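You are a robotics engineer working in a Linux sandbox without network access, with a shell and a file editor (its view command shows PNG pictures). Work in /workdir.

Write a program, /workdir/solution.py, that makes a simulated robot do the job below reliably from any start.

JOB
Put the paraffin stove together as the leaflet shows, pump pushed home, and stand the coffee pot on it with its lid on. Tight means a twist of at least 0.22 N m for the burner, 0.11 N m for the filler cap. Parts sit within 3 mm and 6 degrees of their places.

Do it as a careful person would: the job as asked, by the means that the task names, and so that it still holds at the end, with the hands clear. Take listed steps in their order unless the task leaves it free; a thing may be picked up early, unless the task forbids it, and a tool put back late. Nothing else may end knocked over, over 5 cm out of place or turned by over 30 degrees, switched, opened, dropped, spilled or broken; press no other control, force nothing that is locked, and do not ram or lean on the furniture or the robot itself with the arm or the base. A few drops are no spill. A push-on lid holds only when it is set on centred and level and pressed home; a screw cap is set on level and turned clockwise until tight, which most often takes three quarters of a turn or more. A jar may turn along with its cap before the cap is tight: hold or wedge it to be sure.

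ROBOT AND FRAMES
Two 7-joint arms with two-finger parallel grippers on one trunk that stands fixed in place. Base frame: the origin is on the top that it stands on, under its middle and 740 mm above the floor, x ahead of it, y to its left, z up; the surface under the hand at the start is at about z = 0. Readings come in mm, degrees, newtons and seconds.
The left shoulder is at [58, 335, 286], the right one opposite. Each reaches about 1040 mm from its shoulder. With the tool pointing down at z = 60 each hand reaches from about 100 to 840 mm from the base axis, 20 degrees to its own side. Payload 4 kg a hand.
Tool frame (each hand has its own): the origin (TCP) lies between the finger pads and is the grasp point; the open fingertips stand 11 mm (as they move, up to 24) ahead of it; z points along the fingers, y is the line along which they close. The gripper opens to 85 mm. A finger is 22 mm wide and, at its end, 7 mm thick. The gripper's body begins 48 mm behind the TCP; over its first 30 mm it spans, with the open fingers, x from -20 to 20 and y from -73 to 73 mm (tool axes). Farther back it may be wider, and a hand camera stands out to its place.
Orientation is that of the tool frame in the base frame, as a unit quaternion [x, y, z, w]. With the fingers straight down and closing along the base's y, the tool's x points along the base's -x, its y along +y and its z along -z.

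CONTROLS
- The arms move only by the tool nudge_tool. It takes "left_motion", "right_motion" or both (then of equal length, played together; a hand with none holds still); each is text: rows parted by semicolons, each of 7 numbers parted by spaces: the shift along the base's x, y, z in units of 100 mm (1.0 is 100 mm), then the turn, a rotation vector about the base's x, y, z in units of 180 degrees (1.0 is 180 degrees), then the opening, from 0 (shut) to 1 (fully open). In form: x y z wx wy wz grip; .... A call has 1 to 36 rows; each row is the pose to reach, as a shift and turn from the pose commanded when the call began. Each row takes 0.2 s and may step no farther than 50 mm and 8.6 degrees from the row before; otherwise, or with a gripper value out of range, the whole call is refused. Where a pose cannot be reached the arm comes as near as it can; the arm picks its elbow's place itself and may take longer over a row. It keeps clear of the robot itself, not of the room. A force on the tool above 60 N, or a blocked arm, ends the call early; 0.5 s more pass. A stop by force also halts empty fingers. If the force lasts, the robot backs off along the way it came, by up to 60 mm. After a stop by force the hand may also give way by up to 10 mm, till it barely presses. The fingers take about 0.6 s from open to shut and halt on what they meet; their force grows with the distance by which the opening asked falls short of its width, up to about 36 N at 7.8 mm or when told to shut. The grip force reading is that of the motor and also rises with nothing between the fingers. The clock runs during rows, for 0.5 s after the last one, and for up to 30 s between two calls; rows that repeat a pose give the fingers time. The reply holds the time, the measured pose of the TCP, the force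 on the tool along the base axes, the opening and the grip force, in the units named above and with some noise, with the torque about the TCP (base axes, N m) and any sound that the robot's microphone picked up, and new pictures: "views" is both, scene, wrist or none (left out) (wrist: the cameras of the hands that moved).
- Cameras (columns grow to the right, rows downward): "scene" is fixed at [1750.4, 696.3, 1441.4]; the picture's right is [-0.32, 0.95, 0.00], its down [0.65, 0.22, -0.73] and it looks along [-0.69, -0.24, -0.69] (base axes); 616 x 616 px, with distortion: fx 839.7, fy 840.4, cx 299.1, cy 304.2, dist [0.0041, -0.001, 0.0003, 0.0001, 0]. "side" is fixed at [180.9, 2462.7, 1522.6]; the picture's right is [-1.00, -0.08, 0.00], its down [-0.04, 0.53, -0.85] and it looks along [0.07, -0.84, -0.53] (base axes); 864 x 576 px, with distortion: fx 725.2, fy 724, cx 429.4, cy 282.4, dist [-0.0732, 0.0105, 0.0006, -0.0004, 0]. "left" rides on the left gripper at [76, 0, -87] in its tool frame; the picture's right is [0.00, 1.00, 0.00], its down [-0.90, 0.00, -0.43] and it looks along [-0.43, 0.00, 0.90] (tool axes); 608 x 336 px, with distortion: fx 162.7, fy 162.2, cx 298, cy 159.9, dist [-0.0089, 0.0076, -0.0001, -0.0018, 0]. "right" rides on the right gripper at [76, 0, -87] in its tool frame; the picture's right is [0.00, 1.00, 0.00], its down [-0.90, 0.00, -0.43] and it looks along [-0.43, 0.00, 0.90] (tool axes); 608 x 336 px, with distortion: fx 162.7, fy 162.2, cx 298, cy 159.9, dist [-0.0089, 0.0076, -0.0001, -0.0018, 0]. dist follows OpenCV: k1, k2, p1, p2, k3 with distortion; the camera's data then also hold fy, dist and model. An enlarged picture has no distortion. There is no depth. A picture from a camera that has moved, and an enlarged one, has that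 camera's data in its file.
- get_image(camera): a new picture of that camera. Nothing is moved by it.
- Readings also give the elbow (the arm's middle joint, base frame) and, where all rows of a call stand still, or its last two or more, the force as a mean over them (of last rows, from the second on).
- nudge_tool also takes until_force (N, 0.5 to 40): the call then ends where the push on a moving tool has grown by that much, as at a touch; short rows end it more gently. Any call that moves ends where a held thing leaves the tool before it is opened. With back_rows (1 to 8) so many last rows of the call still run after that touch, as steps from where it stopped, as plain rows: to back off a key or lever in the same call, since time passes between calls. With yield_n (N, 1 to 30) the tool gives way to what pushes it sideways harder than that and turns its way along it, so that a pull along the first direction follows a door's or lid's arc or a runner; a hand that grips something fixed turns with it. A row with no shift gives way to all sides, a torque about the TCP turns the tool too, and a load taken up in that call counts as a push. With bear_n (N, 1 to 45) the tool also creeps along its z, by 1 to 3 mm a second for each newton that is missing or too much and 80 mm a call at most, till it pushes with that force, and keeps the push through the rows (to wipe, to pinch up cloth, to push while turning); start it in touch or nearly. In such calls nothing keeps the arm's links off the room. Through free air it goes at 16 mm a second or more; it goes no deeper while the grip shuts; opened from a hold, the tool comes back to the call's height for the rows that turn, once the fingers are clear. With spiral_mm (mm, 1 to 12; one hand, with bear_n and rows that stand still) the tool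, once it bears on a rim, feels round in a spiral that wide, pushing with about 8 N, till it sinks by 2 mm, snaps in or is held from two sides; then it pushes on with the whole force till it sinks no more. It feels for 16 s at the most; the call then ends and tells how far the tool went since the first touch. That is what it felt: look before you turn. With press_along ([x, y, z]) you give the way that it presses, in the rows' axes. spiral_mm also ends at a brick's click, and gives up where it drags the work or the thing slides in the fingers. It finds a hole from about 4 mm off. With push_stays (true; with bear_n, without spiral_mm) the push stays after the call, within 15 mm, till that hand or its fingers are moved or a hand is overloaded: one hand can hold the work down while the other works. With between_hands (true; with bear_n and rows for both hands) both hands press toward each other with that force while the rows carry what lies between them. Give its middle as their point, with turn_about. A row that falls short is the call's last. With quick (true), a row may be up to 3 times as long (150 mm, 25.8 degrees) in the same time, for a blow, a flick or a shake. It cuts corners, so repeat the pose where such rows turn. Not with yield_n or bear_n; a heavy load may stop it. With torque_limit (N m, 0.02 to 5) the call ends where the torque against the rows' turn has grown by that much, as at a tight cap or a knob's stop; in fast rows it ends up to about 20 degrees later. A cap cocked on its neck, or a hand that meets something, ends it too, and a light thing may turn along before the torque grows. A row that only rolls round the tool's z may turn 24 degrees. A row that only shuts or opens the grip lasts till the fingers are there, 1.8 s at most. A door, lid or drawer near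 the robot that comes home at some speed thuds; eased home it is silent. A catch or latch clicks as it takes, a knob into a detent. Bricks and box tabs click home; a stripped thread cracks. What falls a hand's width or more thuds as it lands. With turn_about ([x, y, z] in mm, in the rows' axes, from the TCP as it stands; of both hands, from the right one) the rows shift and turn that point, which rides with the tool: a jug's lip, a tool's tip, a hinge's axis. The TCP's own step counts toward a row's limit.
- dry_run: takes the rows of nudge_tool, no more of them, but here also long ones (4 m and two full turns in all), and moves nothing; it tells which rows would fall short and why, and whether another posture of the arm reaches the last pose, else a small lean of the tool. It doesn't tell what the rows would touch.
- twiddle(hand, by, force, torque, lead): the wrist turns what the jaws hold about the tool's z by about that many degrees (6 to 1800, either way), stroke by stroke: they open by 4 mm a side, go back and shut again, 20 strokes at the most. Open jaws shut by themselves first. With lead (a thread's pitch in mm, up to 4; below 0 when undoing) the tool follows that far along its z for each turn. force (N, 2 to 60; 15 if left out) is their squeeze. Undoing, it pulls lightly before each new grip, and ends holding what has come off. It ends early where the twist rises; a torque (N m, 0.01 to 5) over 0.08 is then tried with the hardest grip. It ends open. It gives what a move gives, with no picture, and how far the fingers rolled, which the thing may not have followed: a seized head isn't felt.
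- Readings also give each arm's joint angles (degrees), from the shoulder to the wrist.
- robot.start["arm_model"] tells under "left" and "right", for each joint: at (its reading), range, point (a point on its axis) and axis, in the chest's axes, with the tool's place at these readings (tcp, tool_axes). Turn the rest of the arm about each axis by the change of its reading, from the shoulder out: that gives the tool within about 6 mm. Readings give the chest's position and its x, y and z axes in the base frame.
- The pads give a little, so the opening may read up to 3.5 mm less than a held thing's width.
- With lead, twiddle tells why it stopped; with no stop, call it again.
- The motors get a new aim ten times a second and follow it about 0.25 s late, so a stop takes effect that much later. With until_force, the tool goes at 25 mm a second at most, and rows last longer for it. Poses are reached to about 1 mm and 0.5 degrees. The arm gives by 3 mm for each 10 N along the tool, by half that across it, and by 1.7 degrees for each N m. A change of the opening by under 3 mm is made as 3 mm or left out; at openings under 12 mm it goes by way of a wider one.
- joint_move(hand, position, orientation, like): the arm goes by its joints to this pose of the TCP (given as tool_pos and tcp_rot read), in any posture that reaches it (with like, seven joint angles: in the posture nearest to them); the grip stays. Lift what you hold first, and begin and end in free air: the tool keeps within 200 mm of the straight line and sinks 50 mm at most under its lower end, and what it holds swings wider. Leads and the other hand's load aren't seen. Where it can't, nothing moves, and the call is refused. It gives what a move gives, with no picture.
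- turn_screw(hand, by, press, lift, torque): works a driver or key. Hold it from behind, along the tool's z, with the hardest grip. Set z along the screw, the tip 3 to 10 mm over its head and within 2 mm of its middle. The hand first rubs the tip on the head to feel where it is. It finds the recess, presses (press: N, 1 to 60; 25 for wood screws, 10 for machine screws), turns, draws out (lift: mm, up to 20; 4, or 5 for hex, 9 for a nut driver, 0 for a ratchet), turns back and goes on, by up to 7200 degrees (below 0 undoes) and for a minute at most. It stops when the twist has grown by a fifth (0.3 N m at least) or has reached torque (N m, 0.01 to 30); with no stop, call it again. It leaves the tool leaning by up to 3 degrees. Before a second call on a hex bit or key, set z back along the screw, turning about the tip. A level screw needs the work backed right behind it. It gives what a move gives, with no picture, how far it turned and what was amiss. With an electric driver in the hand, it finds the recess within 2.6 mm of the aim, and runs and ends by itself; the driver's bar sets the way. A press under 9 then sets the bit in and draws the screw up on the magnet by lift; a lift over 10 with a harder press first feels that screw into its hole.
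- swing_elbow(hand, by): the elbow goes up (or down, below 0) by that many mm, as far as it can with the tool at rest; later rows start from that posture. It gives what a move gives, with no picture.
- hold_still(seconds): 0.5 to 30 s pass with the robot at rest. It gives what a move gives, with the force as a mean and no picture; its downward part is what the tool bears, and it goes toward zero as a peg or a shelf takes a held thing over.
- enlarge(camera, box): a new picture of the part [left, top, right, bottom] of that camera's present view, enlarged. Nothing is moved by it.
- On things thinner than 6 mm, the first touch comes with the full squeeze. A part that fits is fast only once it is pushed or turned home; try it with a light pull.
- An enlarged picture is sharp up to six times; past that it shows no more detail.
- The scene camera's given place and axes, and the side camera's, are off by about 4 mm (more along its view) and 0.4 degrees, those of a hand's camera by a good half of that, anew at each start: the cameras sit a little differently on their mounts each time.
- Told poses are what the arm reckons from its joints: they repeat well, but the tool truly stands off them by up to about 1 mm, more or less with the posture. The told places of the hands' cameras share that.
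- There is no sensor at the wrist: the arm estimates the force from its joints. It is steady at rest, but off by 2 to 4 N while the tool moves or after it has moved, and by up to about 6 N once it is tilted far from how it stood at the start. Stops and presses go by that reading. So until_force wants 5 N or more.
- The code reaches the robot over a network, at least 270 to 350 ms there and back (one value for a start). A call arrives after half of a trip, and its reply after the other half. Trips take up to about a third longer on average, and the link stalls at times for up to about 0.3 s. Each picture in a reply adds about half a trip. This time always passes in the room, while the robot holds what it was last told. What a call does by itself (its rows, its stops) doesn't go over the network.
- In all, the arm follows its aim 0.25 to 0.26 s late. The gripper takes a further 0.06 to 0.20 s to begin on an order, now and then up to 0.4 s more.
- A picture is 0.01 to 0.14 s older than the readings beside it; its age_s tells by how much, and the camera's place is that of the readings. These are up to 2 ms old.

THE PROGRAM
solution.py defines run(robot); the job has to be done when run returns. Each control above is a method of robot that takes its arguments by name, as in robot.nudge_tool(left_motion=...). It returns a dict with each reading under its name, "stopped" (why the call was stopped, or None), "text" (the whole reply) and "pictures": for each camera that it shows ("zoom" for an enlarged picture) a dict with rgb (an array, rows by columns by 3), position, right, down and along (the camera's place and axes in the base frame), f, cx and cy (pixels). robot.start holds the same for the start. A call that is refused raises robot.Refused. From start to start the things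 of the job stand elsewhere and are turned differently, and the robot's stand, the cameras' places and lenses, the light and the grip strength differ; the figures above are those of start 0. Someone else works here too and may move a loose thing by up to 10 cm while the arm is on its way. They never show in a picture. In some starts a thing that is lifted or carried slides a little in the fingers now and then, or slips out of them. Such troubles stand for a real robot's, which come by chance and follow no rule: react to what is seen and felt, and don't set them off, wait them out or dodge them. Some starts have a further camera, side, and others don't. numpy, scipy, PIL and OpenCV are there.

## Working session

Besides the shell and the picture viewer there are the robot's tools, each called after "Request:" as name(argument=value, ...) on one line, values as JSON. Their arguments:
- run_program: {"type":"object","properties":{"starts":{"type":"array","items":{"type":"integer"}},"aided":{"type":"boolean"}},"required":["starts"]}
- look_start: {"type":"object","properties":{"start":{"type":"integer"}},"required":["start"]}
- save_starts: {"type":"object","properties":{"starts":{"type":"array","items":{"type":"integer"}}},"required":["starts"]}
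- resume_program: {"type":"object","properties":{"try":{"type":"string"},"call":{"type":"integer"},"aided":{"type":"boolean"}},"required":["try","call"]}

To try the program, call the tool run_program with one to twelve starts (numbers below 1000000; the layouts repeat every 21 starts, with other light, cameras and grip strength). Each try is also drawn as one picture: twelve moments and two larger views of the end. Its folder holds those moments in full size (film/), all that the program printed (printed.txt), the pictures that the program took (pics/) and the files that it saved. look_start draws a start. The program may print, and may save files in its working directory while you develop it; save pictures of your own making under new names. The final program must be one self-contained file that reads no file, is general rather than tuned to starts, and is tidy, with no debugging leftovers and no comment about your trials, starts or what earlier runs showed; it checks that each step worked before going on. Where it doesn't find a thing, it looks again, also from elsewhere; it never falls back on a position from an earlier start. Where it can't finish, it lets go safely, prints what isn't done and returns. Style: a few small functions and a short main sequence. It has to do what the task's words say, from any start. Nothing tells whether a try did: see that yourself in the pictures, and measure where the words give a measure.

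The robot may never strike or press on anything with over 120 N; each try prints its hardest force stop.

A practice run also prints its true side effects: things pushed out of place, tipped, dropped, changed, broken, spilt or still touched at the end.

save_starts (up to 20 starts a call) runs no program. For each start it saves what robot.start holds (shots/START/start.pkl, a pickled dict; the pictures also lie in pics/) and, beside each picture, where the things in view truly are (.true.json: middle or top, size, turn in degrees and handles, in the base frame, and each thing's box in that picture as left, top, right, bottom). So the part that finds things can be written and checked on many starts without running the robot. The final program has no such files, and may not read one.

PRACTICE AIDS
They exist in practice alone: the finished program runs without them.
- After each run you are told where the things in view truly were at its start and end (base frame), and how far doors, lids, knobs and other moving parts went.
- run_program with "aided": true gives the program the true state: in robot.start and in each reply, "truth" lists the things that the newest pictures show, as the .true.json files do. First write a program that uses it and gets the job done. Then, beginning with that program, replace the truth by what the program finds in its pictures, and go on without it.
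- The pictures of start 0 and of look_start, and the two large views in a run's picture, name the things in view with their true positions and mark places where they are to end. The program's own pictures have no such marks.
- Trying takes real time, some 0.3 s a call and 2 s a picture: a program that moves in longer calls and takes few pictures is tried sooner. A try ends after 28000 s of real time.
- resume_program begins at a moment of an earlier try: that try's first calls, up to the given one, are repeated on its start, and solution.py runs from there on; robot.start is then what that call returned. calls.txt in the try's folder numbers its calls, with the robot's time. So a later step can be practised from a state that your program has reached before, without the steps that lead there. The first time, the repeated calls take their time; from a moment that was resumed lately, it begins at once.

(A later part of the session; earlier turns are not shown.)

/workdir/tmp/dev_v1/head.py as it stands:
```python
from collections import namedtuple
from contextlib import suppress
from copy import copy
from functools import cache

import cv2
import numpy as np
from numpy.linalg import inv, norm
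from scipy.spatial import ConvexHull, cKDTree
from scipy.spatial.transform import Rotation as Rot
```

```bash
cd /workdir/dev && cat head.py geo.py vision.py
```

```text
from collections import namedtuple
from contextlib import suppress
from copy import copy
from functools import cache, cached_property, partial
from itertools import compress

import cv2
import numpy as np
from numpy.linalg import inv, norm
from scipy.spatial import ConvexHull, cKDTree
from scipy.spatial.transform import Rotation as Rot

# ---------------------------------------------------------------- geometry

X, Y, Z = np.eye(3)


def unit(v):
    return v / (np.linalg.norm(v, axis=-1, keepdims=True) + 1e-12)


def frame(p=(0, 0, 0), R=np.eye(3)):
    T = np.eye(4)
    T[:3, :3], T[:3, 3] = R, p
    return T


def shift(x=0, y=0, z=0):
    return frame((x, y, z))


def turn(axis, degrees):
    return frame(R=Rot.from_rotvec(unit(np.asarray(axis, float)) * np.radians(degrees)).as_matrix())


def apply(T, points):
    return np.asarray(points, float) @ T[:3, :3].T + T[:3, 3]


def grid(x=0, y=0, z=0, step=2):
    """Shifts in those steps, up to those distances either way."""
    axes = [np.arange(-(reach // step), reach // step + 1) * step for reach in (x, y, z)]
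    return np.array([frame(p) for p in np.stack(np.meshgrid(*axes), -1).reshape(-1, 3)])


def turns(axis, reach, step):
    """Turns in those steps, up to that angle either way."""
    return np.array([turn(axis, angle) for angle in np.arange(-(reach // step), reach // step + 1) * step])


def product(A, B):
    """Each pose of A followed by each of B."""
    return (A[:, None] @ B).reshape(-1, 4, 4)


def exact(T):
    """The pose in full precision, with its axes made square."""
    return frame(T[:3, 3], Rot.from_matrix(T[:3, :3]).as_matrix())


def twisted(T, v):
    """T after a small shift v[:3] and turn v[3:] (radians) in its own axes."""
    return T @ frame(v[:3], Rot.from_rotvec(v[3:]).as_matrix())


def between(A, B, fraction):
    swing = Rot.from_matrix(B[:3, :3] @ A[:3, :3].T).as_rotvec()
    return frame(A[:3, 3] + fraction * (B[:3, 3] - A[:3, 3]), Rot.from_rotvec(fraction * swing).as_matrix() @ A[:3, :3])


def apart(A, B):
    """Distance (mm) and angle (degrees) between two poses."""
    return norm(A[:3, 3] - B[:3, 3]), np.degrees(Rot.from_matrix(A[:3, :3].T @ B[:3, :3]).magnitude())


def tilt(T):
    """Degrees by which the z axis of a pose (or of each of an array of poses) is off the vertical."""
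    return np.degrees(np.arccos(np.minimum(1, np.abs(T[..., 2, 2]))))


def lathe(*profile, n=32):
    """Corners of a round body from its (radius, height) pairs."""
    a = np.arange(n) * 2 * np.pi / n
    return np.vstack([np.c_[r * np.cos(a), r * np.sin(a), np.full(n, z)] for r, z in profile])


def box(x0, x1, y0, y1, z0, z1):
    return np.array([(x, y, z) for x in (x0, x1) for y in (y0, y1) for z in (z0, z1)], float)


def plate(outline, thickness):
    return np.array([(x, y, z) for x, z in outline for y in (-thickness / 2, thickness / 2)], float)


def rod(a, b, r0, r1=None):
    a, b = np.asarray(a, float), np.asarray(b, float)
    R = Rot.align_vectors([b - a], [Z])[0].as_matrix()
    return apply(frame(a, R), lathe((r0, 0), (r1 or r0, np.linalg.norm(b - a)), n=12))


def oblong(x0, x1, y0, y1, z):
    return np.array([(x0, y0, z), (x1, y0, z), (x1, y1, z), (x0, y1, z)], float)


def surface_points(a, b, c):
    n = int(max(norm(b - a), norm(c - a), norm(c - b)) / 4) + 1
    i, j = np.triu_indices(n + 1)
    return a + np.outer(i / n, b - a) + np.outer(1 - j / n, c - a)


def thinned(points, cell):
    return points[np.unique(np.floor(points / cell), axis=0, return_index=True)[1]]


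class Shape:
    """A thing made of convex pieces; loops are further edges on upward faces (holes, rims)."""

    def __init__(self, pieces, loops=(), step=1.5, symmetric=False):
        self.pieces, self.loops, self.planes, edges = list(pieces), list(loops), [], []
        for corners in pieces:
            hull = ConvexHull(corners)
            self.planes.append(np.unique(hull.equations.round(4), axis=0))
            normals = hull.equations[:, :3]
            for i, (face, others) in enumerate(zip(hull.simplices, hull.neighbors)):
                for k, j in enumerate(others):
                    if j > i and normals[i] @ normals[j] < 0.9999:
                        edges.append((*corners[np.delete(face, k)], normals[i], normals[j]))
        for loop in loops:
            up = unit(np.cross(loop, np.roll(loop, -1, 0)).sum(0))
            edges += [(a, b, up, 0 * up) for a, b in zip(loop, np.roll(loop, -1, 0))]
        a, b, n1, n2 = np.array(edges).transpose(1, 0, 2)
        length = np.linalg.norm(b - a, axis=1)
        count = np.maximum(1, np.rint(length / step)).astype(int)
        of = np.repeat(np.arange(len(a)), count)
        along = np.concatenate([(np.arange(c) + 0.5) / c for c in count])[:, None]
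        self.points, self.tangents = a[of] + along * (b - a)[of], unit(b - a)[of]
        self.n1, self.n2, self.length = n1[of], n2[of], (length / count)[of]
        self.crease = (self.n1 * self.n2).sum(1) < 0.6
        self.corners = np.vstack(pieces)
        low, high = self.corners.min(0), self.corners.max(0)
        self.middle, self.radius, self.symmetric, self.samples = (low + high) / 2, norm(high - low) / 2, symmetric, {}
        self.flip = frame(self.middle) @ turn(X, 180) @ frame(-self.middle)
        self.marks = np.array([low, high, low * [1, 0, 0] + high * [0, 1, 1]])
        if symmetric:
            self.marks = self.middle + np.outer([-0.7, 0.7], self.radius * Z)

    @cached_property
    def skin(self):
        """Points all over the surface."""
        return thinned(np.vstack([surface_points(*piece[face]) for piece in self.pieces for face in ConvexHull(piece).simplices]), 4)

    def joined(self, other, *poses):
        """This shape together with another one in each of the poses."""
        return Shape(self.pieces + [apply(pose, piece) for pose in poses for piece in other.pieces],
                     self.loops + [apply(pose, loop) for pose in poses for loop in other.loops])

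    def hides(self, eye, points):
        """Which points lie behind or within the shape, seen from the eye (all in its own frame)."""
        hidden = np.zeros(len(points), bool)
        for planes in self.planes:
            start = planes[:, :3] @ eye + planes[:, 3] + 0.15
            rate = (points - eye) @ planes[:, :3].T
            t = -start / np.where(np.abs(rate) < 1e-9, 1e-9, rate)
            enter = np.where(rate <= -1e-9, t, 0).max(1)
            hidden |= enter < np.minimum(1, np.where(rate > -1e-9, t, 1).min(1))
        return hidden

    def edges(self, eye):
        """Indices of the edge points that the eye sees, and which of them are on an outline."""
        ray = unit(eye - self.points)
        f1, f2 = (ray * self.n1).sum(1), (ray * self.n2).sum(1)
        outline = f1 * f2 < 0
        index = np.flatnonzero(outline | (self.crease & (np.maximum(f1, f2) > 0.1)))
        index = index[~self.hides(eye, self.points[index])]
        return index, outline[index]

    def sample(self, key, eye, count):
        """Indices of that many points spread over the edges that the eye sees; they are kept for eyes of the same key."""
        if (key, count) not in self.samples:
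            index, outline = self.edges(eye)
            weight = np.cumsum(self.length[index] * np.where(outline, 1, 0.5))
            self.samples[key, count] = index[np.searchsorted(weight, (np.arange(count) + 0.5) / count * weight[-1])]
        return self.samples[key, count]

    def lying(self, tip):
        """Its pose on a table when it is tipped by that rotation vector (degrees)."""
        return shift(z=max(0, -apply(turn(tip, norm(tip)), self.corners)[:, 2].min())) @ turn(tip, norm(tip))

    def grounded(self, pose):
        """The pose laid exactly on the table, where the side under the tipped shape's middle very nearly lies on it."""
        sides, middle = ConvexHull(apply(pose, self.corners)).equations, frame(apply(pose, self.middle))
        lowest = sides[(sides[:, 2] / (sides @ middle[:, 3])).argmax(), :3]
        level = middle @ frame(R=Rot.align_vectors([-Z], [lowest])[0].as_matrix()) @ inv(middle) @ pose
        level = shift(z=-min(level[2, 3], apply(level, self.corners)[:, 2].min())) @ level
        return level if tilt(pose) > 0.01 and lowest[2] < -0.99 and abs((level - pose)[2] @ [*self.middle, 1]) < 2.5 else pose
# ---------------------------------------------------------------- fitting shapes to pictures

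class View:
    """An enlarged picture from a hand's camera; mount is that camera's correction (shared, 4 x 4)."""

    def __init__(self, picture, mount):
        axes = np.c_[picture["right"], picture["down"], picture["along"]]
        self.told = frame(picture["position"], Rot.from_matrix(axes).as_matrix())
        self.mount, self.f, self.centre = mount, picture["f"], np.array([picture["cx"], picture["cy"]])
        self.rgb, self.size = picture["rgb"], np.array(picture["rgb"].shape[1::-1])
        self.lab = cv2.GaussianBlur(cv2.cvtColor(np.float32(self.rgb) / 255, cv2.COLOR_RGB2Lab), (0, 0), 0.7)
        self.blockers, self.overlooked = [], []

    @property
    def pose(self):
        return self.told @ self.mount

    def project(self, points):
        local = apply(inv(self.pose), points)
        return self.centre + self.f * local[..., :2] / np.maximum(local[..., 2:], 1)

    def within(self, pixels, margin=3):
        return ((pixels > margin) & (pixels < self.size - 1 - margin)).all(-1)

    def open_pixels(self):
        """A mask of the pixels that lie inside the picture's border and away from the pieces that are to be overlooked."""
        mask = np.zeros(self.size[::-1], np.uint8)
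        mask[2:-2, 2:-2] = 1
        for piece in self.overlooked:
            cv2.fillConvexPoly(mask, cv2.convexHull(np.int32(self.project(piece).clip(-1e4, 1e4))), 0)
        return cv2.erode(mask, np.ones((11, 11)))

    def clear(self, points):
        """Which points are in the picture and not behind something known."""
        clear = self.within(self.project(points))
        for shape, pose in self.blockers:
            clear[clear] = ~shape.hides(apply(inv(pose), self.pose[:3, 3]), apply(inv(pose), points[clear]))
        return clear


def pick_from(image, pixels):
    """Interpolated values of an image at an array (n, m, 2) of pixels."""
    return cv2.remap(image, np.float32(pixels), None, cv2.INTER_LINEAR, borderMode=cv2.BORDER_REPLICATE)


class Trace:
    """The edge points of a shape in one view, and the picture's edges near each of them."""

    def __init__(self, shape, pose, view, reach):
        eye = apply(inv(pose), view.pose[:3, 3])
        index, outline = shape.edges(eye)
        keep = view.clear(apply(pose, shape.points[index]))
        index, outline = index[keep], outline[keep]
        self.view, self.local = view, shape.points[index]
        world = apply(pose, self.local)
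        self.pixels = view.project(world)
        self.scale = view.f / max(30, apply(inv(view.pose), pose[:3, 3])[2])
        step = view.project(apply(pose, self.local + 0.1 * shape.tangents[index])) - self.pixels
        self.tangent = unit(step)
        self.normal = self.tangent[:, ::-1] * [1, -1]
        self.weight = shape.length[index] * norm(step, axis=1) * 10 / self.scale * np.where(outline, 1, 0.5)
        self.offsets = self.strength = np.zeros((0, 1))
        if len(index):
            self.find_edges(int(reach * self.scale) + 3)

    def find_edges(self, half):
        s = np.arange(-half, half + 1.0)
        line = self.pixels[:, None] + s[:, None] * self.normal[:, None]
        lab = sum(pick_from(self.view.lab, line + k * self.tangent[:, None]) for k in (-2, -1, 0, 1, 2)) / 5
        g = norm(lab[:, 2:] - lab[:, :-2], axis=2) / 2
        before, here, after = g[:, :-2], g[:, 1:-1], g[:, 2:]
        peak = (here > before) & (here >= after)
        self.offsets = s[2:-2] + 0.5 * (before - after) / np.minimum(before - 2 * here + after, -1e-6) * peak
        self.strength = peak * here ** 2 / (here ** 2 + 1.5 ** 2) * (0.7 + 0.3 * here / (here + 5))

    def residuals(self, pose, sigma):
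        """Distance (px) from each point to the edges near it, and how well each is matched (0 to 1)."""
        moved = ((self.view.project(apply(pose, self.local)) - self.pixels) * self.normal).sum(1)
        gap = self.offsets - moved[:, None]
        near = self.strength * np.exp(-0.5 * (gap / max(0.8, sigma * self.scale)) ** 2)
        return (near * gap).sum(1) / (near.sum(1) + 1e-9), near.max(1)

    def slopes(self, pose):
        """How the points move along their normals with a twist of the shape, and of the camera."""
        camera = self.view.pose
        p = apply(inv(camera) @ pose, self.local)
        g = np.c_[self.normal, -(self.normal * p[:, :2]).sum(1) / p[:, 2]] * self.view.f / p[:, 2:]
        h = g @ camera[:3, :3].T @ pose[:3, :3]
        return np.c_[h, np.cross(self.local, h)], -np.c_[g, np.cross(p, g)]


def refine(shape, pose, views, spread, reach=2.0, about=None, mount=None, play=0):
    """Fits a pose to the views; spread is how far (mm, degrees) each of its six freedoms may be off, in its own axes
    or in those of the pose "about". With mount, that camera correction is fitted as well, within about play mm.
    Gives the pose and the share of its edges that were found."""
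    spread = np.r_[spread, np.multiply([1, 1, 1, 0.1, 0.1, 0.1], play)]
    axes = np.eye(12)
    if about is not None:
        own = inv(about) @ pose
        axes[:3, :3] = axes[3:6, 3:6] = own[:3, :3]
        axes[:3, 3:6] = np.cross(own[:3, 3], own[:3, :3].T).T
    axes /= (spread * np.tile([1, 1, 1] + [np.pi / 180] * 3, 2) + 1e-5)[:, None]
    prior, total = axes.T @ axes, np.zeros(12)
    for start, end in ((reach / 2, reach / 4), (reach / 4, 0.2)):
        traces = [t for t in (Trace(shape, pose, view, 2.5 * start) for view in views) if len(t.local)]
        for sigma in np.geomspace(start, end, 8):
            H, b = prior, -prior @ total
            for trace in traces:
                gap, match = trace.residuals(pose, sigma)
                J = np.hstack(trace.slopes(pose))
                w = trace.weight * match / (match + 0.2) / (3 * trace.scale * max(sigma, 0.3)) ** 2
                H, b = H + J.T @ (J * w[:, None]), b + J.T @ (w * gap)
            step = np.linalg.solve(H, b)
            total += step
            pose = twisted(pose, step[:6])
            if mount is not None:
                mount[:] = twisted(mount, step[6:])
    found = sum(t.weight @ t.residuals(pose, 0.4)[1] for t in traces)
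    return pose, found / (sum(t.weight.sum() for t in traces) + 10)


def evidence(shape, pose, views):
    """How much more of the shape's edges the views show than they would by chance (mm)."""
    traces = (Trace(shape, pose, view, 1.5) for view in views)
    return sum(t.weight @ (t.residuals(pose, 0.4)[1] - 0.25) for t in traces if len(t.local))


def edge_maps(view, blur):
    """For each of eight directions, how clear an edge runs that way within blur pixels of each pixel."""
    lab = cv2.GaussianBlur(view.lab, (0, 0), max(0.3, blur / 4))
    gx, gy = (cv2.Sobel(lab, cv2.CV_32F, dx, 1 - dx) / 8 for dx in (1, 0))
    xx, yy, xy = (gx * gx).sum(2), (gy * gy).sum(2), (gx * gy).sum(2)
    power, across = np.hypot(xx - yy, 2 * xy), np.arctan2(2 * xy, xx - yy)
    strength = power / (power + 1.5 ** 2) * (0.7 + 0.3 * power / (power + 25))
    strength *= (power > 0.5 * cv2.dilate(power, np.ones((3, 3)))) * view.open_pixels()
    disc = cv2.getStructuringElement(cv2.MORPH_ELLIPSE, (2 * round(blur) + 1,) * 2)
    maps = np.array([cv2.dilate(strength * np.maximum(0, -np.cos(across - k * np.pi / 4)) ** 3, disc) for k in range(8)], np.float32)
    maps -= 0.5 * np.roll(maps, 4, 0)
    return np.array([cv2.GaussianBlur(m, (0, 0), blur / 2) for m in maps])


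def matches(shape, poses, view, maps, count):
    """How well about count of the shape's edge points lie on edges of the view, in each of many poses."""
    scores, middles = np.zeros(len(poses)), poses[:, :3, :3] @ np.float32(shape.middle) + poses[:, :3, 3]
    near = np.flatnonzero(view.within(view.project(middles), -shape.radius * view.f / max(30, view.pose[2, 3] - middles[0, 2])))
    local = np.float32(inv(view.pose)) @ np.float32(poses[near])
    eyes = -np.einsum("nji,nj->ni", local[:, :3, :3], local[:, :3, 3])
    keys = np.round(6 * unit(eyes - shape.middle)) @ [1, 20, 400]
    order = np.argsort(keys)
    for group in np.split(order, np.flatnonzero(np.diff(keys[order])) + 1) if len(near) else ():
        index = shape.sample(keys[group[0]], eyes[group[len(group) // 2]], count)
        for part in np.array_split(group, 1 + len(group) * count // 50000):
            R = local[part, :3, :3].reshape(-1, 3)
            p, t = ((R @ np.float32(a[index].T)).reshape(len(part), 3, -1) for a in (shape.points, shape.tangents))
            p += local[part, :3, 3:]
            u, v = p[:, 0] / np.maximum(p[:, 2], 1), p[:, 1] / np.maximum(p[:, 2], 1)
            way = np.rint(np.arctan2(t[:, 1] - v * t[:, 2], t[:, 0] - u * t[:, 2]) * (8 / np.pi)).astype(int) % 8
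            u, v = (np.clip(np.rint(view.f * w + float(c)), 0, int(n) - 1).astype(int) for w, c, n in zip((u, v), view.centre, view.size))
            scores[near[part]] = maps[way, v, u].mean(1)
    return scores


def search(shape, poses, views, slack, number):
    """That number of unlike poses which suit the views best, from many that lie about slack mm apart."""
    maps = []
    for view in views:
        distance = np.median(norm(poses[:, :3, 3] - view.pose[:3, 3], axis=1))
        maps.append(edge_maps(view, max(1, 0.5 * slack * view.f / distance)))
    for count, kept in ((24, max(1500, len(poses) // 15)), (150, 1500)):
        scores = sum(matches(shape, poses, view, m, count) for view, m in zip(views, maps))
        poses = poses[np.argsort(-scores)[:kept]]
    marks, best = poses[:, :3, :3] @ shape.marks.T + poses[:, :3, 3:], []
    while len(poses) and len(best) < number:
        best.append(poses[0])
        unlike = norm(marks - marks[0], axis=1).max(1) > 2 * slack
        poses, marks = poses[unlike], marks[unlike]
    return best


def home_in(shape, pose, views):
    """A pose above the table that suits the views, found by ever finer random moves from a rough guess."""
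    random, poses, count = np.random.default_rng(0), [pose], 6000
    for slack in (8, 8, 5, 3, 2):
        steps = slack * random.uniform(0.5, 4, (count, 1)) * random.normal(size=(2, count, 3))
        moves = np.tile(np.eye(4), (count, 1, 1))
        moves[:, :3, 3], moves[:, :3, :3] = steps[0], Rot.from_rotvec(steps[1] * 1.5 / shape.radius).as_matrix()
        poses = product(np.array(poses), frame(shape.middle) @ moves @ frame(-shape.middle))
        poses[:, 2, 3] = np.maximum(poses[:, 2, 3], -(poses[:, 2, :3] @ thinned(shape.corners, 8).T).min(1))
        poses = search(shape, poses, views, slack, 5)
    return refine(shape, poses[0], views, np.full(6, 4), 3, frame(apply(poses[0], shape.middle)))[0]
```

```bash
cd /workdir/dev && cat motion.py
```

```text
# ---------------------------------------------------------------- the arms

DOWN = frame(R=np.diag([-1.0, 1, -1]))
FULL = 85.0
JOINT_LIMITS = np.array([(-173, 173), (-124, 124), (-173, 173), (12, 144), (-173, 173), (-116, 116), (-173, 173)])
LINK_ROOM = 68
LINK_MOMENTS, MOST_MOMENT = np.array([20.5, 9.2, 3.2]), 31.3


class Failed(Exception):
    """A step could not be done."""


class Refused(Failed):
    """The robot refused a call."""


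def fingertip(opening):
    """How far the fingertips stand ahead of the TCP."""
    return np.sqrt(57.15 ** 2 - (opening / 2 - 5.5) ** 2) - 32.85


def hand_spheres(opening):
    """The gripper, its camera and the wrist as rows of x, y, z, radius in the tool frame."""
    tip, y = fingertip(opening), opening / 2
    finger = [(x, y + 3.5, tip - z, 3.5) for x in (-8, 0, 8) for z in (3, 11, 19)]
    finger += [(x, y + r, tip - z, r) for x in (-4, 4) for z, r in ((28, 8), (38, 10), (52, 13))]
    finger += [(0, 0.6 * y + 27, -48, 14), (0, 27, -65, 20), (0, 53, -68, 20), (0, 40, -92, 26)]
    finger += [(78, 12, -99, 20), (78, 34, -99, 20)]
    body = [(0, 0, -68, 22), (0, 0, -112, 42), (50, 0, -120, 28), (0, 0, -165, 62)]
    body += [(0, 0, z, 48) for z in (-220, -265, -310)]
    return np.array(finger + [(x, -y, z, r) for x, y, z, r in finger] + body, float)


@cache
def finger_shape(opening):
    """The fingers and the palm, as far as they block the hand's camera."""
    tip, y = fingertip(opening), opening / 2
    finger = np.vstack([box(-11.5, 11.5, y - 0.5, y + 8, tip - 1, tip + 0.5), box(-14, 14, y - 0.5, y + 14, tip - 38, tip - 20)])
    link = np.vstack([box(-13, 13, y + 1, y + 24, tip - 50, tip - 39), box(-15, 15, 14, 66, -84, -72)])
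    mirror = np.array([1, -1, 1])
    return Shape([finger, finger * mirror, link, link * mirror, box(-21, 21, -40, 40, -90, -54)], step=50)


def ball_points(spheres):
    a = np.arange(60)
    z = 1 - (2 * a + 1) / 60
    ball = np.c_[np.sqrt(1 - z * z) * np.cos(2.4 * a), np.sqrt(1 - z * z) * np.sin(2.4 * a), z]
    return (spheres[:, None, :3] + spheres[:, None, 3:] * ball).reshape(-1, 3)


def chain(a, b, radius, count):
    return np.c_[np.linspace(a, b, count), np.full(count, radius)]


def beyond(value, start, scale):
    return np.maximum(0, value - start) / scale


class Arm:
    """The geometry of one arm. A posture is a row of seven joint angles, signed alike for both arms;
    planned postures keep the elbow straight above the line from the shoulder to the wrist."""

    def __init__(self, cell, side):
        model = cell.reading["arm_model"][side]
        points = np.array([*model["point"], model["tcp"]]) + cell.reading["chest position"]
        self.cell, self.side, self.shoulder = cell, side, np.r_[points[0, :2], points[1, 2]]
        self.upper, self.fore, self.length = norm(np.diff(points[[1, 3, 5, 7]], axis=0), axis=1)
        self.outward = np.sign(self.shoulder[1])
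        self.signs = np.where([1, 0, 1, 0, 1, 0, 1], self.outward, 1) * [-1, 1, 1, 1, 1, 1, 1]
        self.held, self.in_hand, self.as_taken, self.width = None, None, None, 0
        self.trail, self.snags = [], []

    def read(self, name):
        return np.array(self.cell.reading[f"{self.side}_{name}"], float)

    @property
    def pose(self):
        return frame(self.read("tool_pos"), Rot.from_quat(self.read("tcp_rot")).as_matrix())

    @property
    def posture(self):
        return self.read("joint angles") * self.signs

    @property
    def opening(self):
        return min(FULL, float(self.read("opening")))

    @property
    def other(self):
        return next(hand for hand in self.cell.hands if hand is not self)

    def forward(self, postures):
        """Elbow, wrist and tool pose for each posture."""
        upper = Rot.from_euler("ZYZ", postures[:, :3], degrees=True)
        fore = upper * Rot.from_euler("YZ", postures[:, 3:5], degrees=True)
        tool = fore * Rot.from_euler("YZ", postures[:, 5:] + [0, 180], degrees=True)
        elbow = self.shoulder + self.upper * upper.apply(Z)
        wrist = elbow + self.fore * fore.apply(Z)
        poses = np.tile(np.eye(4), (len(postures), 1, 1))
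        poses[:, :3, :3], poses[:, :3, 3] = tool.as_matrix(), wrist + self.length * tool.apply(Z)
        return elbow, wrist, poses

    def inverse(self, poses):
        """The posture for each tool pose; it lies outside the joint limits where the pose is out of reach."""
        x, y, z = (poses[:, :3, 3] - self.length * poses[:, :3, 2] - self.shoulder).T
        bend = np.arccos(np.clip((x * x + y * y + z * z - self.upper ** 2 - self.fore ** 2) / (2 * self.upper * self.fore), -1, 1))
        lift = np.arctan2(np.hypot(x, y), z) - np.arctan2(self.fore * np.sin(bend), self.upper + self.fore * np.cos(bend))
        bearing = np.arctan2(y, x)
        M = Rot.from_euler("ZY", np.c_[bearing, lift + bend]).as_matrix().transpose(0, 2, 1) @ poses[:, :3, :3]
        side = np.where(M[:, 0, 2] < -0.4 * np.abs(M[:, 1, 2]), -1, 1)
        roll, spin = np.arctan2(side * M[:, 1, 2], side * M[:, 0, 2]), np.arctan2(-side * M[:, 2, 1], side * M[:, 2, 0])
        return np.degrees(np.c_[bearing, lift, 0 * lift, bend, roll, side * np.arccos(np.clip(M[:, 2, 2], -1, 1)), spin])

    def moment(self, postures, weight):
        """The moment (N m) about the shoulder of the three links and of a weight (N) in the hand."""
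        _, lift, _, bend, roll, wrist, _ = np.radians(postures).T
        outward = np.c_[np.sin(lift), np.sin(lift + bend), np.cos(wrist) * np.sin(lift + bend) + np.sin(wrist) * np.cos(roll) * np.cos(lift + bend)]
        return outward @ (LINK_MOMENTS + weight * np.array([self.upper, self.fore, self.length]) / 1000)

    def strain(self, postures, weight=0):
        """How awkward each posture is; infinite where it can't be taken or the arm has twice failed to take it."""
        (bearing, _, _, bend, _, wrist, spin), overload = np.abs(postures).T, self.moment(postures, weight) - MOST_MOMENT
        strain = (beyond(-bend, -45, 15) + beyond(bend, 128, 8) + beyond(-wrist, -28, 10) + beyond(wrist, 102, 8)
                  + beyond(spin, 125, 30) + beyond(bearing, 100, 25) + beyond(overload, -1.5, 0.3))
        excess = np.maximum(JOINT_LIMITS[:, 0] - postures, postures - JOINT_LIMITS[:, 1]).max(1)
        snags = sum(np.abs(postures - snag).max(1) < 8 for snag in self.snags)
        return np.where((excess < 0) & (overload < 0) & (snags < 2), strain + beyond(excess, -8, 1.5) + 6 * snags, np.inf)

    def snagged(self, goal, what):
        self.snags.append(self.inverse(goal[None])[0])
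        return Failed(f"the {self.side} hand {what}")

    def spheres(self, postures, opening, load=False):
        """The hand, (with load) what it holds, and the arm, as spheres in the base frame for each posture."""
        local = hand_spheres(opening)
        if load and self.held:
            skin = thinned(apply(self.in_hand, self.held.shape.skin), 14)
            local = np.vstack([local, np.c_[skin, np.full(len(skin), 5)]])
        elbow, wrist, poses = self.forward(postures)
        arm = [wrist + f * (elbow - wrist) for f in (0.2, 0.4, 0.6, 0.8, 1)]
        arm += [elbow + f * (self.shoulder - elbow) for f in (0.15, 0.3, 0.45, 0.6)]
        centres = local[:, :3] @ poses[:, :3, :3].transpose(0, 2, 1) + poses[:, None, :3, 3]
        return np.concatenate([centres, np.stack(arm, 1)], 1), np.r_[local[:, 3], np.full(len(arm), 52)]

    def body_points(self, *tools):
        """Points round the arm as it stands now, or with its tool in each of the given poses."""
        centres, radii = self.spheres(self.inverse(np.array(tools)) if tools else self.posture[None], self.opening, True)
        radii = np.where(radii > 45, LINK_ROOM, radii)
        return ball_points(np.vstack([part for c in centres for part in (np.c_[c, radii], chain(c[-1], self.shoulder, LINK_ROOM, 5))]))

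    def outline(self):
        """The arm's links, as far as they block a view."""
        (elbow,), (wrist,), (pose,) = self.forward(self.posture[None])
        joints = [self.shoulder * [1, 1, 0], self.shoulder, elbow, wrist, apply(pose, -130 * Z)]
        return Shape([rod(a, b, 48) for a, b in zip(joints, joints[1:])], step=500)

    def clearance(self, postures, obstacles, opening=None, load=False):
        """The least gap (mm, up to 40) to the obstacles and the wall in each posture; below 0 where it meets the table."""
        centres, radii = self.spheres(postures, self.opening if opening is None else opening, load)
        gaps = np.empty(centres.shape[:2])
        for group in (radii < 15, radii >= 15):
            gaps[:, group] = obstacles.query(centres[:, group], distance_upper_bound=radii[group].max() + 40)[0]
        if self.cell.wall is not None:
            gaps = np.minimum(gaps, self.cell.wall[2] - centres[..., :2] @ self.cell.wall[:2])
        height = centres[..., 2] - radii
        gaps = np.minimum(gaps - radii, np.where(radii > 4, height, np.where(height < 0.5, -1, 40)))
        return np.minimum(gaps.min(1), 40)

    def raised(self, posture, height):
        """The posture with the tool at least this high, as far as the arm allows."""
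        _, (wrist,), (pose,) = self.forward(posture[None])
        x, y, z = wrist - self.shoulder
        z = min(620, z + max(0, height - pose[2, 3]))
        scale = min(1, np.sqrt(max((self.upper + self.fore - 25) ** 2 - z * z, 1)) / np.hypot(x, y))
        result = self.inverse((frame(self.shoulder + [scale * x, scale * y, z] - wrist) @ pose)[None])[0]
        if np.abs(result - posture)[[4, 6]].max() > 100:
            result[4:] = posture[4:]
        return np.clip(result, *JOINT_LIMITS.T)

    def route(self, goal):
        """Postures along a clear way from the present one to the goal, or None."""
        obstacles = self.cell.obstacles(extra=self.other.body_points())
        start, ends = self.posture, np.array([self.posture, goal])
        at_ends, places = self.clearance(ends, obstacles, load=True), self.forward(ends)[2][:, :3, 3]

        def clear(corners, wanted=12):
            postures = sweep(corners, [2, 2, 2, 2, 3.5, 3.5, 8])
            from_ends = norm(self.forward(postures)[2][:, None, :3, 3] - places, axis=2)
            near_ends = (at_ends - 1 - (wanted < 20) * at_ends.clip(0) / 3 + wanted * from_ends / 200).min(1)
            return (self.clearance(postures, obstacles, load=True) >= np.minimum(wanted, near_ends)).all()

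        ways = [[start, goal]] + [[start, self.raised(start, z), self.raised(goal, z), goal] for z in (160, 230, 300, 370, 440, 520)]
        return next((way for wanted in (30, 15) for way in ways if clear(way, wanted)), None) or explore(start, goal, self.trail[:-9:-1], clear)


def sweep(corners, steps):
    """Postures along straight lines between the given ones, no further apart than the steps."""
    lines = [np.linspace(a, b, int(np.abs((b - a) / steps).max()) + 2)[1:] for a, b in zip(corners, corners[1:])]
    return np.vstack([corners[0], *lines])


def explore(start, goal, trail, clear):
    """A way between two postures, or None: trees of random steps grow from the goal and from the trail that led to the start."""
    trees, random, weights = ([[start]], [[goal]]), np.random.default_rng(0), [1, 1, 0, 1, 0.5, 0.5, 0.2]
    for posture in trail:
        if clear([trees[0][-1][-1], posture]):
            trees[0].append(trees[0][-1] + [posture])
    for i in range(1500):
        tree, other = trees[i % 2], trees[1 - i % 2]
        aim = random.uniform((-120, -30, 0, 30, -80, 15, -160), (120, 60, 0, 135, 80, 110, 160))
        if i % 4 > 1:
            aim = np.clip(random.normal(tree[random.integers(len(tree))][-1], (25, 15, 0, 15, 25, 25, 40)), *0.97 * JOINT_LIMITS.T)
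        branch = min(tree, key=lambda way: norm((way[-1] - aim) * weights))
        tip = branch[-1] + (aim - branch[-1]) * min(1, random.uniform(5, 50) / norm((aim - branch[-1]) * weights))
        if clear([branch[-1], tip]):
            tree.append(branch + [tip])
            nearest = min(other, key=lambda way: norm((way[-1] - tip) * weights))
            if clear([tip, nearest[-1]]):
                return shortened((branch + [tip] + nearest[::-1])[::-1 if i % 2 else 1], clear)
    return None


def shortened(way, clear):
    """The way without the corners that can be cut."""
    if len(way) < 3:
        return way
    return way[:1] + shortened(way[next((k for k in range(len(way) - 1, 1, -1) if clear([way[0], way[k]])), 1):], clear)


class Hand(Arm):
    """An arm's moves, its gripper and its camera. Its duty (parked, watching, holding) lasts until it moves."""

    def __init__(self, cell, side):
        super().__init__(cell, side)
        picture = cell.reading["pictures"][side]
        self.mount, self.duty, self.aim, self.grip, self.gape = np.eye(4), None, self.pose, FULL, FULL
        self.camera = inv(self.pose) @ View(picture, self.mount).told
        self.f, self.centre, self.size = picture["f"], np.array([picture["cx"], picture["cy"]]), np.array(picture["rgb"].shape[1::-1])

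    def command(self, control, **arguments):
        """Any call that moves this hand. Gives why it was stopped, or None."""
        stopped = self.cell.call(control, **arguments)["stopped"]
        self.duty, self.aim = None, self.pose
        if self.held:
            self.held.pose = self.pose @ self.in_hand
            if self.opening < max(0.5 * self.width, self.width - 8):
                thing, self.held = self.held, None
                raise thing.fell(self.cell.obstacles(thing))
        return stopped

    def hold(self, thing, grasp):
        """Notes what the fingers have shut on."""
        self.held, self.in_hand, self.as_taken, self.width = thing, inv(self.pose) @ thing.pose, inv(grasp.pose), self.opening

    def play(self, poses, **options):
        """One call of rows. Gives why it was stopped, or None."""
        here = self.aim
        rows = [(*(T[:3, 3] - here[:3, 3]) / 100, *Rot.from_matrix(T[:3, :3] @ here[:3, :3].T).as_rotvec() / np.pi, self.grip / FULL) for T in poses]
        options[f"{self.side}_motion"] = "; ".join(" ".join(f"{v:.5f}" for v in row) for row in rows)
        stopped = self.command("nudge_tool", **options)
        if not stopped and "bear_n" not in options:
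            self.aim = poses[-1]
        return stopped

    def move(self, goal, step=30, **options):
        """A straight move, with rows of about that many mm. Gives why it was stopped, or None."""
        distance, angle = apart(self.aim, goal)
        count = min(36, int(max(distance / step, angle / 6)) + 1)
        return self.play([between(self.aim, goal, (i + 1) / count) for i in range(count)], **options)

    def settle(self, goal, step=30):
        """A straight move in free air."""
        for _ in range(3):
            if self.move(goal, step):
                raise self.snagged(goal, "was stopped on its way")
            distance, angle = apart(self.pose, goal)
            if distance < 1.2 and angle < 0.8:
                return
            self.aim = self.pose
        if distance > 3 or angle > 2:
            raise self.snagged(goal, "didn't get where it should")

    def swing(self, start, goal, splits=3):
        """A move by the joints; where the robot refuses it, two shorter ones. Gives whether it got there."""
        (pose,), middle = self.forward(goal[None])[2], (start + goal) / 2
        try:
            stopped = self.command("joint_move", hand=self.side, position=pose[:3, 3].tolist(), like=(goal * self.signs).tolist(),
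                                   orientation=Rot.from_matrix(pose[:3, :3]).as_quat().tolist())
        except Refused:
            log("   refused", start.round(), goal.round())  # dev
            return splits > 0 and self.swing(start, middle, splits - 1) and self.swing(middle, goal, splits - 1)
        if stopped:
            raise self.snagged(pose, "was stopped on its way")
        self.aim = pose
        return True

    def take_posture(self, goal):
        """Goes to a posture by a clear way. Gives whether it got there."""
        way = self.route(goal)
        if way is None:
            return False
        corners = way[:1] + [after for before, after in zip(way, way[1:]) if np.abs(after - before).max() > 0.3]
        postures = sweep(corners, [50, 40, 60, 50, 70, 60, 170])
        self.trail += corners
        return all(self.swing(*pair) for pair in zip(postures, postures[1:]))

    def travel(self, goal):
        if not self.take_posture(self.inverse(goal[None])[0]):
            raise self.snagged(goal, "found no clear way")

        """Sets the fingers; the gape is their last opening other than shut."""
        if opening != self.grip:
            self.grip, self.gape = opening, opening or self.grip
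            self.play([self.aim])

    def park(self, insist=True):
        """Takes the hand high up and outward, as far aside as the wall allows; the other one first, if need be."""
        if self.duty == "parked":
            return
        bearings = range(0 if self.cell.wall is None else 60, -31, -15)
        postures = np.array([(self.outward * bearing, -5, 0, 60, 0, 105, 0) for bearing in bearings], float)
        roomy = self.clearance(postures, self.cell.obstacles(), FULL, load=True) >= 39
        if any(self.take_posture(posture) for posture in postures[roomy][:2]):
            self.duty = "parked"
        elif insist:
            self.other.park(False)
            self.park(False)
        else:
            raise Failed(f"the {self.side} arm found no way aside")

    def picture(self, middle=0, part=1):
        """That part of the camera's picture (by its width) round a pixel."""
        half = self.size / 2 * np.clip(part, 1 / 6, 1)
        middle = np.clip(middle, half, self.size - half)
        reply = self.cell.call("enlarge", camera=self.side, box=[int(v) for v in (*(middle - half), *(middle + half))])
        view = View(reply["pictures"]["zoom"], self.mount)
        for hand in self.cell.hands:
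            fingers = finger_shape(round(hand.opening))
            view.blockers += [(fingers, hand.pose), (hand.outline(), np.eye(4))]
            view.overlooked += [apply(hand.pose, piece) for piece in fingers.pieces if hand is self]
        return view

    def pixels_of(self, points):
        """Where the points lie in the camera's picture, and the pixels to a mm there."""
        local = apply(inv(self.pose @ self.camera @ self.mount), points)
        scale = self.f / np.maximum(local[:, 2:], 30)
        return self.centre + scale * local[:, :2], scale

    def zoom(self, points, margin=8):
        """An enlarged picture that holds the points, with a margin in mm."""
        pixels, scale = self.pixels_of(points)
        low, high = (pixels - margin * scale).min(0), (pixels + margin * scale).max(0)
        return self.picture((low + high) / 2, ((high - low) / self.size).max())

    def mosaic(self, points):
        """Pictures with about one pixel to a mm that hold as many of the points as are in view."""
        pixels, scale = self.pixels_of(points)
        pixels, part = pixels[((pixels > 0) & (pixels < self.size * [1, 0.75])).all(1)], np.clip(np.median(scale), 1 / 6, 1)
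        tiles, counts = np.unique((pixels - pixels.min(0)) // (part * self.size), axis=0, return_counts=True)
        return [self.picture(pixels.min(0) + (tile + 0.5) * part * self.size, part) for tile in tiles[counts > counts.max() / 5]]

    def go_see(self, point, distance, slant, seen=(), ignored=(), across=0 * X, busy=None):
        """Points the camera at a point from about slant degrees off the vertical, unlike the views already seen and
        square to the direction across. It keeps out of the other arm's way, or of the points that are busy."""
        aims = apply(self.camera, np.outer([distance, 1.5 * distance], unit(np.array([0, -0.28, 1]))))
        poses = product(frame(point) @ product(SPINS, turns(Y, 60, 10)), np.array([turn(Y, -5) @ DOWN @ frame(-aim) for aim in aims]))
        postures, cameras = self.inverse(poses), poses @ self.camera
        rays = unit(cameras[:, :3, 3] - point)
        cost = self.strain(postures) + np.abs(np.degrees(np.arccos(rays[:, 2])) - slant) / 12 + tilt(poses) / 60
        cost += np.abs(postures - self.posture).max(1) / 200 + 8 * (rays @ across) ** 2 + np.resize([0, 2], len(poses))
        for view in seen:
            cost += np.maximum(0, 2 * cameras[:, :3, 0] @ view.told[:3, 0]) + 3 * np.exp((rays @ unit(view.told[:3, 3] - point) - 1) / 0.1)
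        arm = self.other.body_points()
        sight = point + rays[:, None] * np.arange(35, distance, 10)[:, None]
        cost += 6 * (self.cell.obstacles(*ignored, extra=arm).query(sight, distance_upper_bound=20)[0].min(1) < 14)
        cost[self.clearance(postures, self.cell.obstacles(extra=arm if busy is None else busy), load=True) < 25] = np.inf
        return any(self.take_posture(postures[i]) for i in np.argsort(cost)[:4] if np.isfinite(cost[i]))


class Cell:
    """The robot's latest readings and what is known of the things around it."""

    def __init__(self, robot):
        self.robot, self.reading = robot, dict(robot.start)
        self.things, self.table, self.wall = [], None, None
        self.hands = [Hand(self, side) for side in ("left", "right")]
        trunk = [chain((0, 0, 20), (0, 0, 100), 55, 4), chain((-40, 0, 110), (50, 0, 110), 35, 4), chain((0, 0, 100), (-100, 0, 820), 30, 30)]
        trunk += [chain(hand.shoulder * [1, 1, 0], hand.shoulder, LINK_ROOM, 12) for hand in self.hands]
        self.trunk = ball_points(np.vstack(trunk))

    def call(self, control, **arguments):
        try:
            reply = getattr(self.robot, control)(**arguments)
        except self.robot.Refused as reason:
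            raise Refused(f"{control} was refused ({reason})") from None
        self.reading.update(reply)
        return reply

    def the(self, kind):
        return next(thing for thing in self.things if thing.kind == kind)

    def obstacles(self, *ignored, extra=None):
        ignored += tuple(hand.held for hand in self.hands)
        clouds = [thing.skin for thing in self.things if thing not in ignored]
        return cKDTree(np.vstack([self.trunk, *clouds] + ([] if extra is None else [extra])))
```

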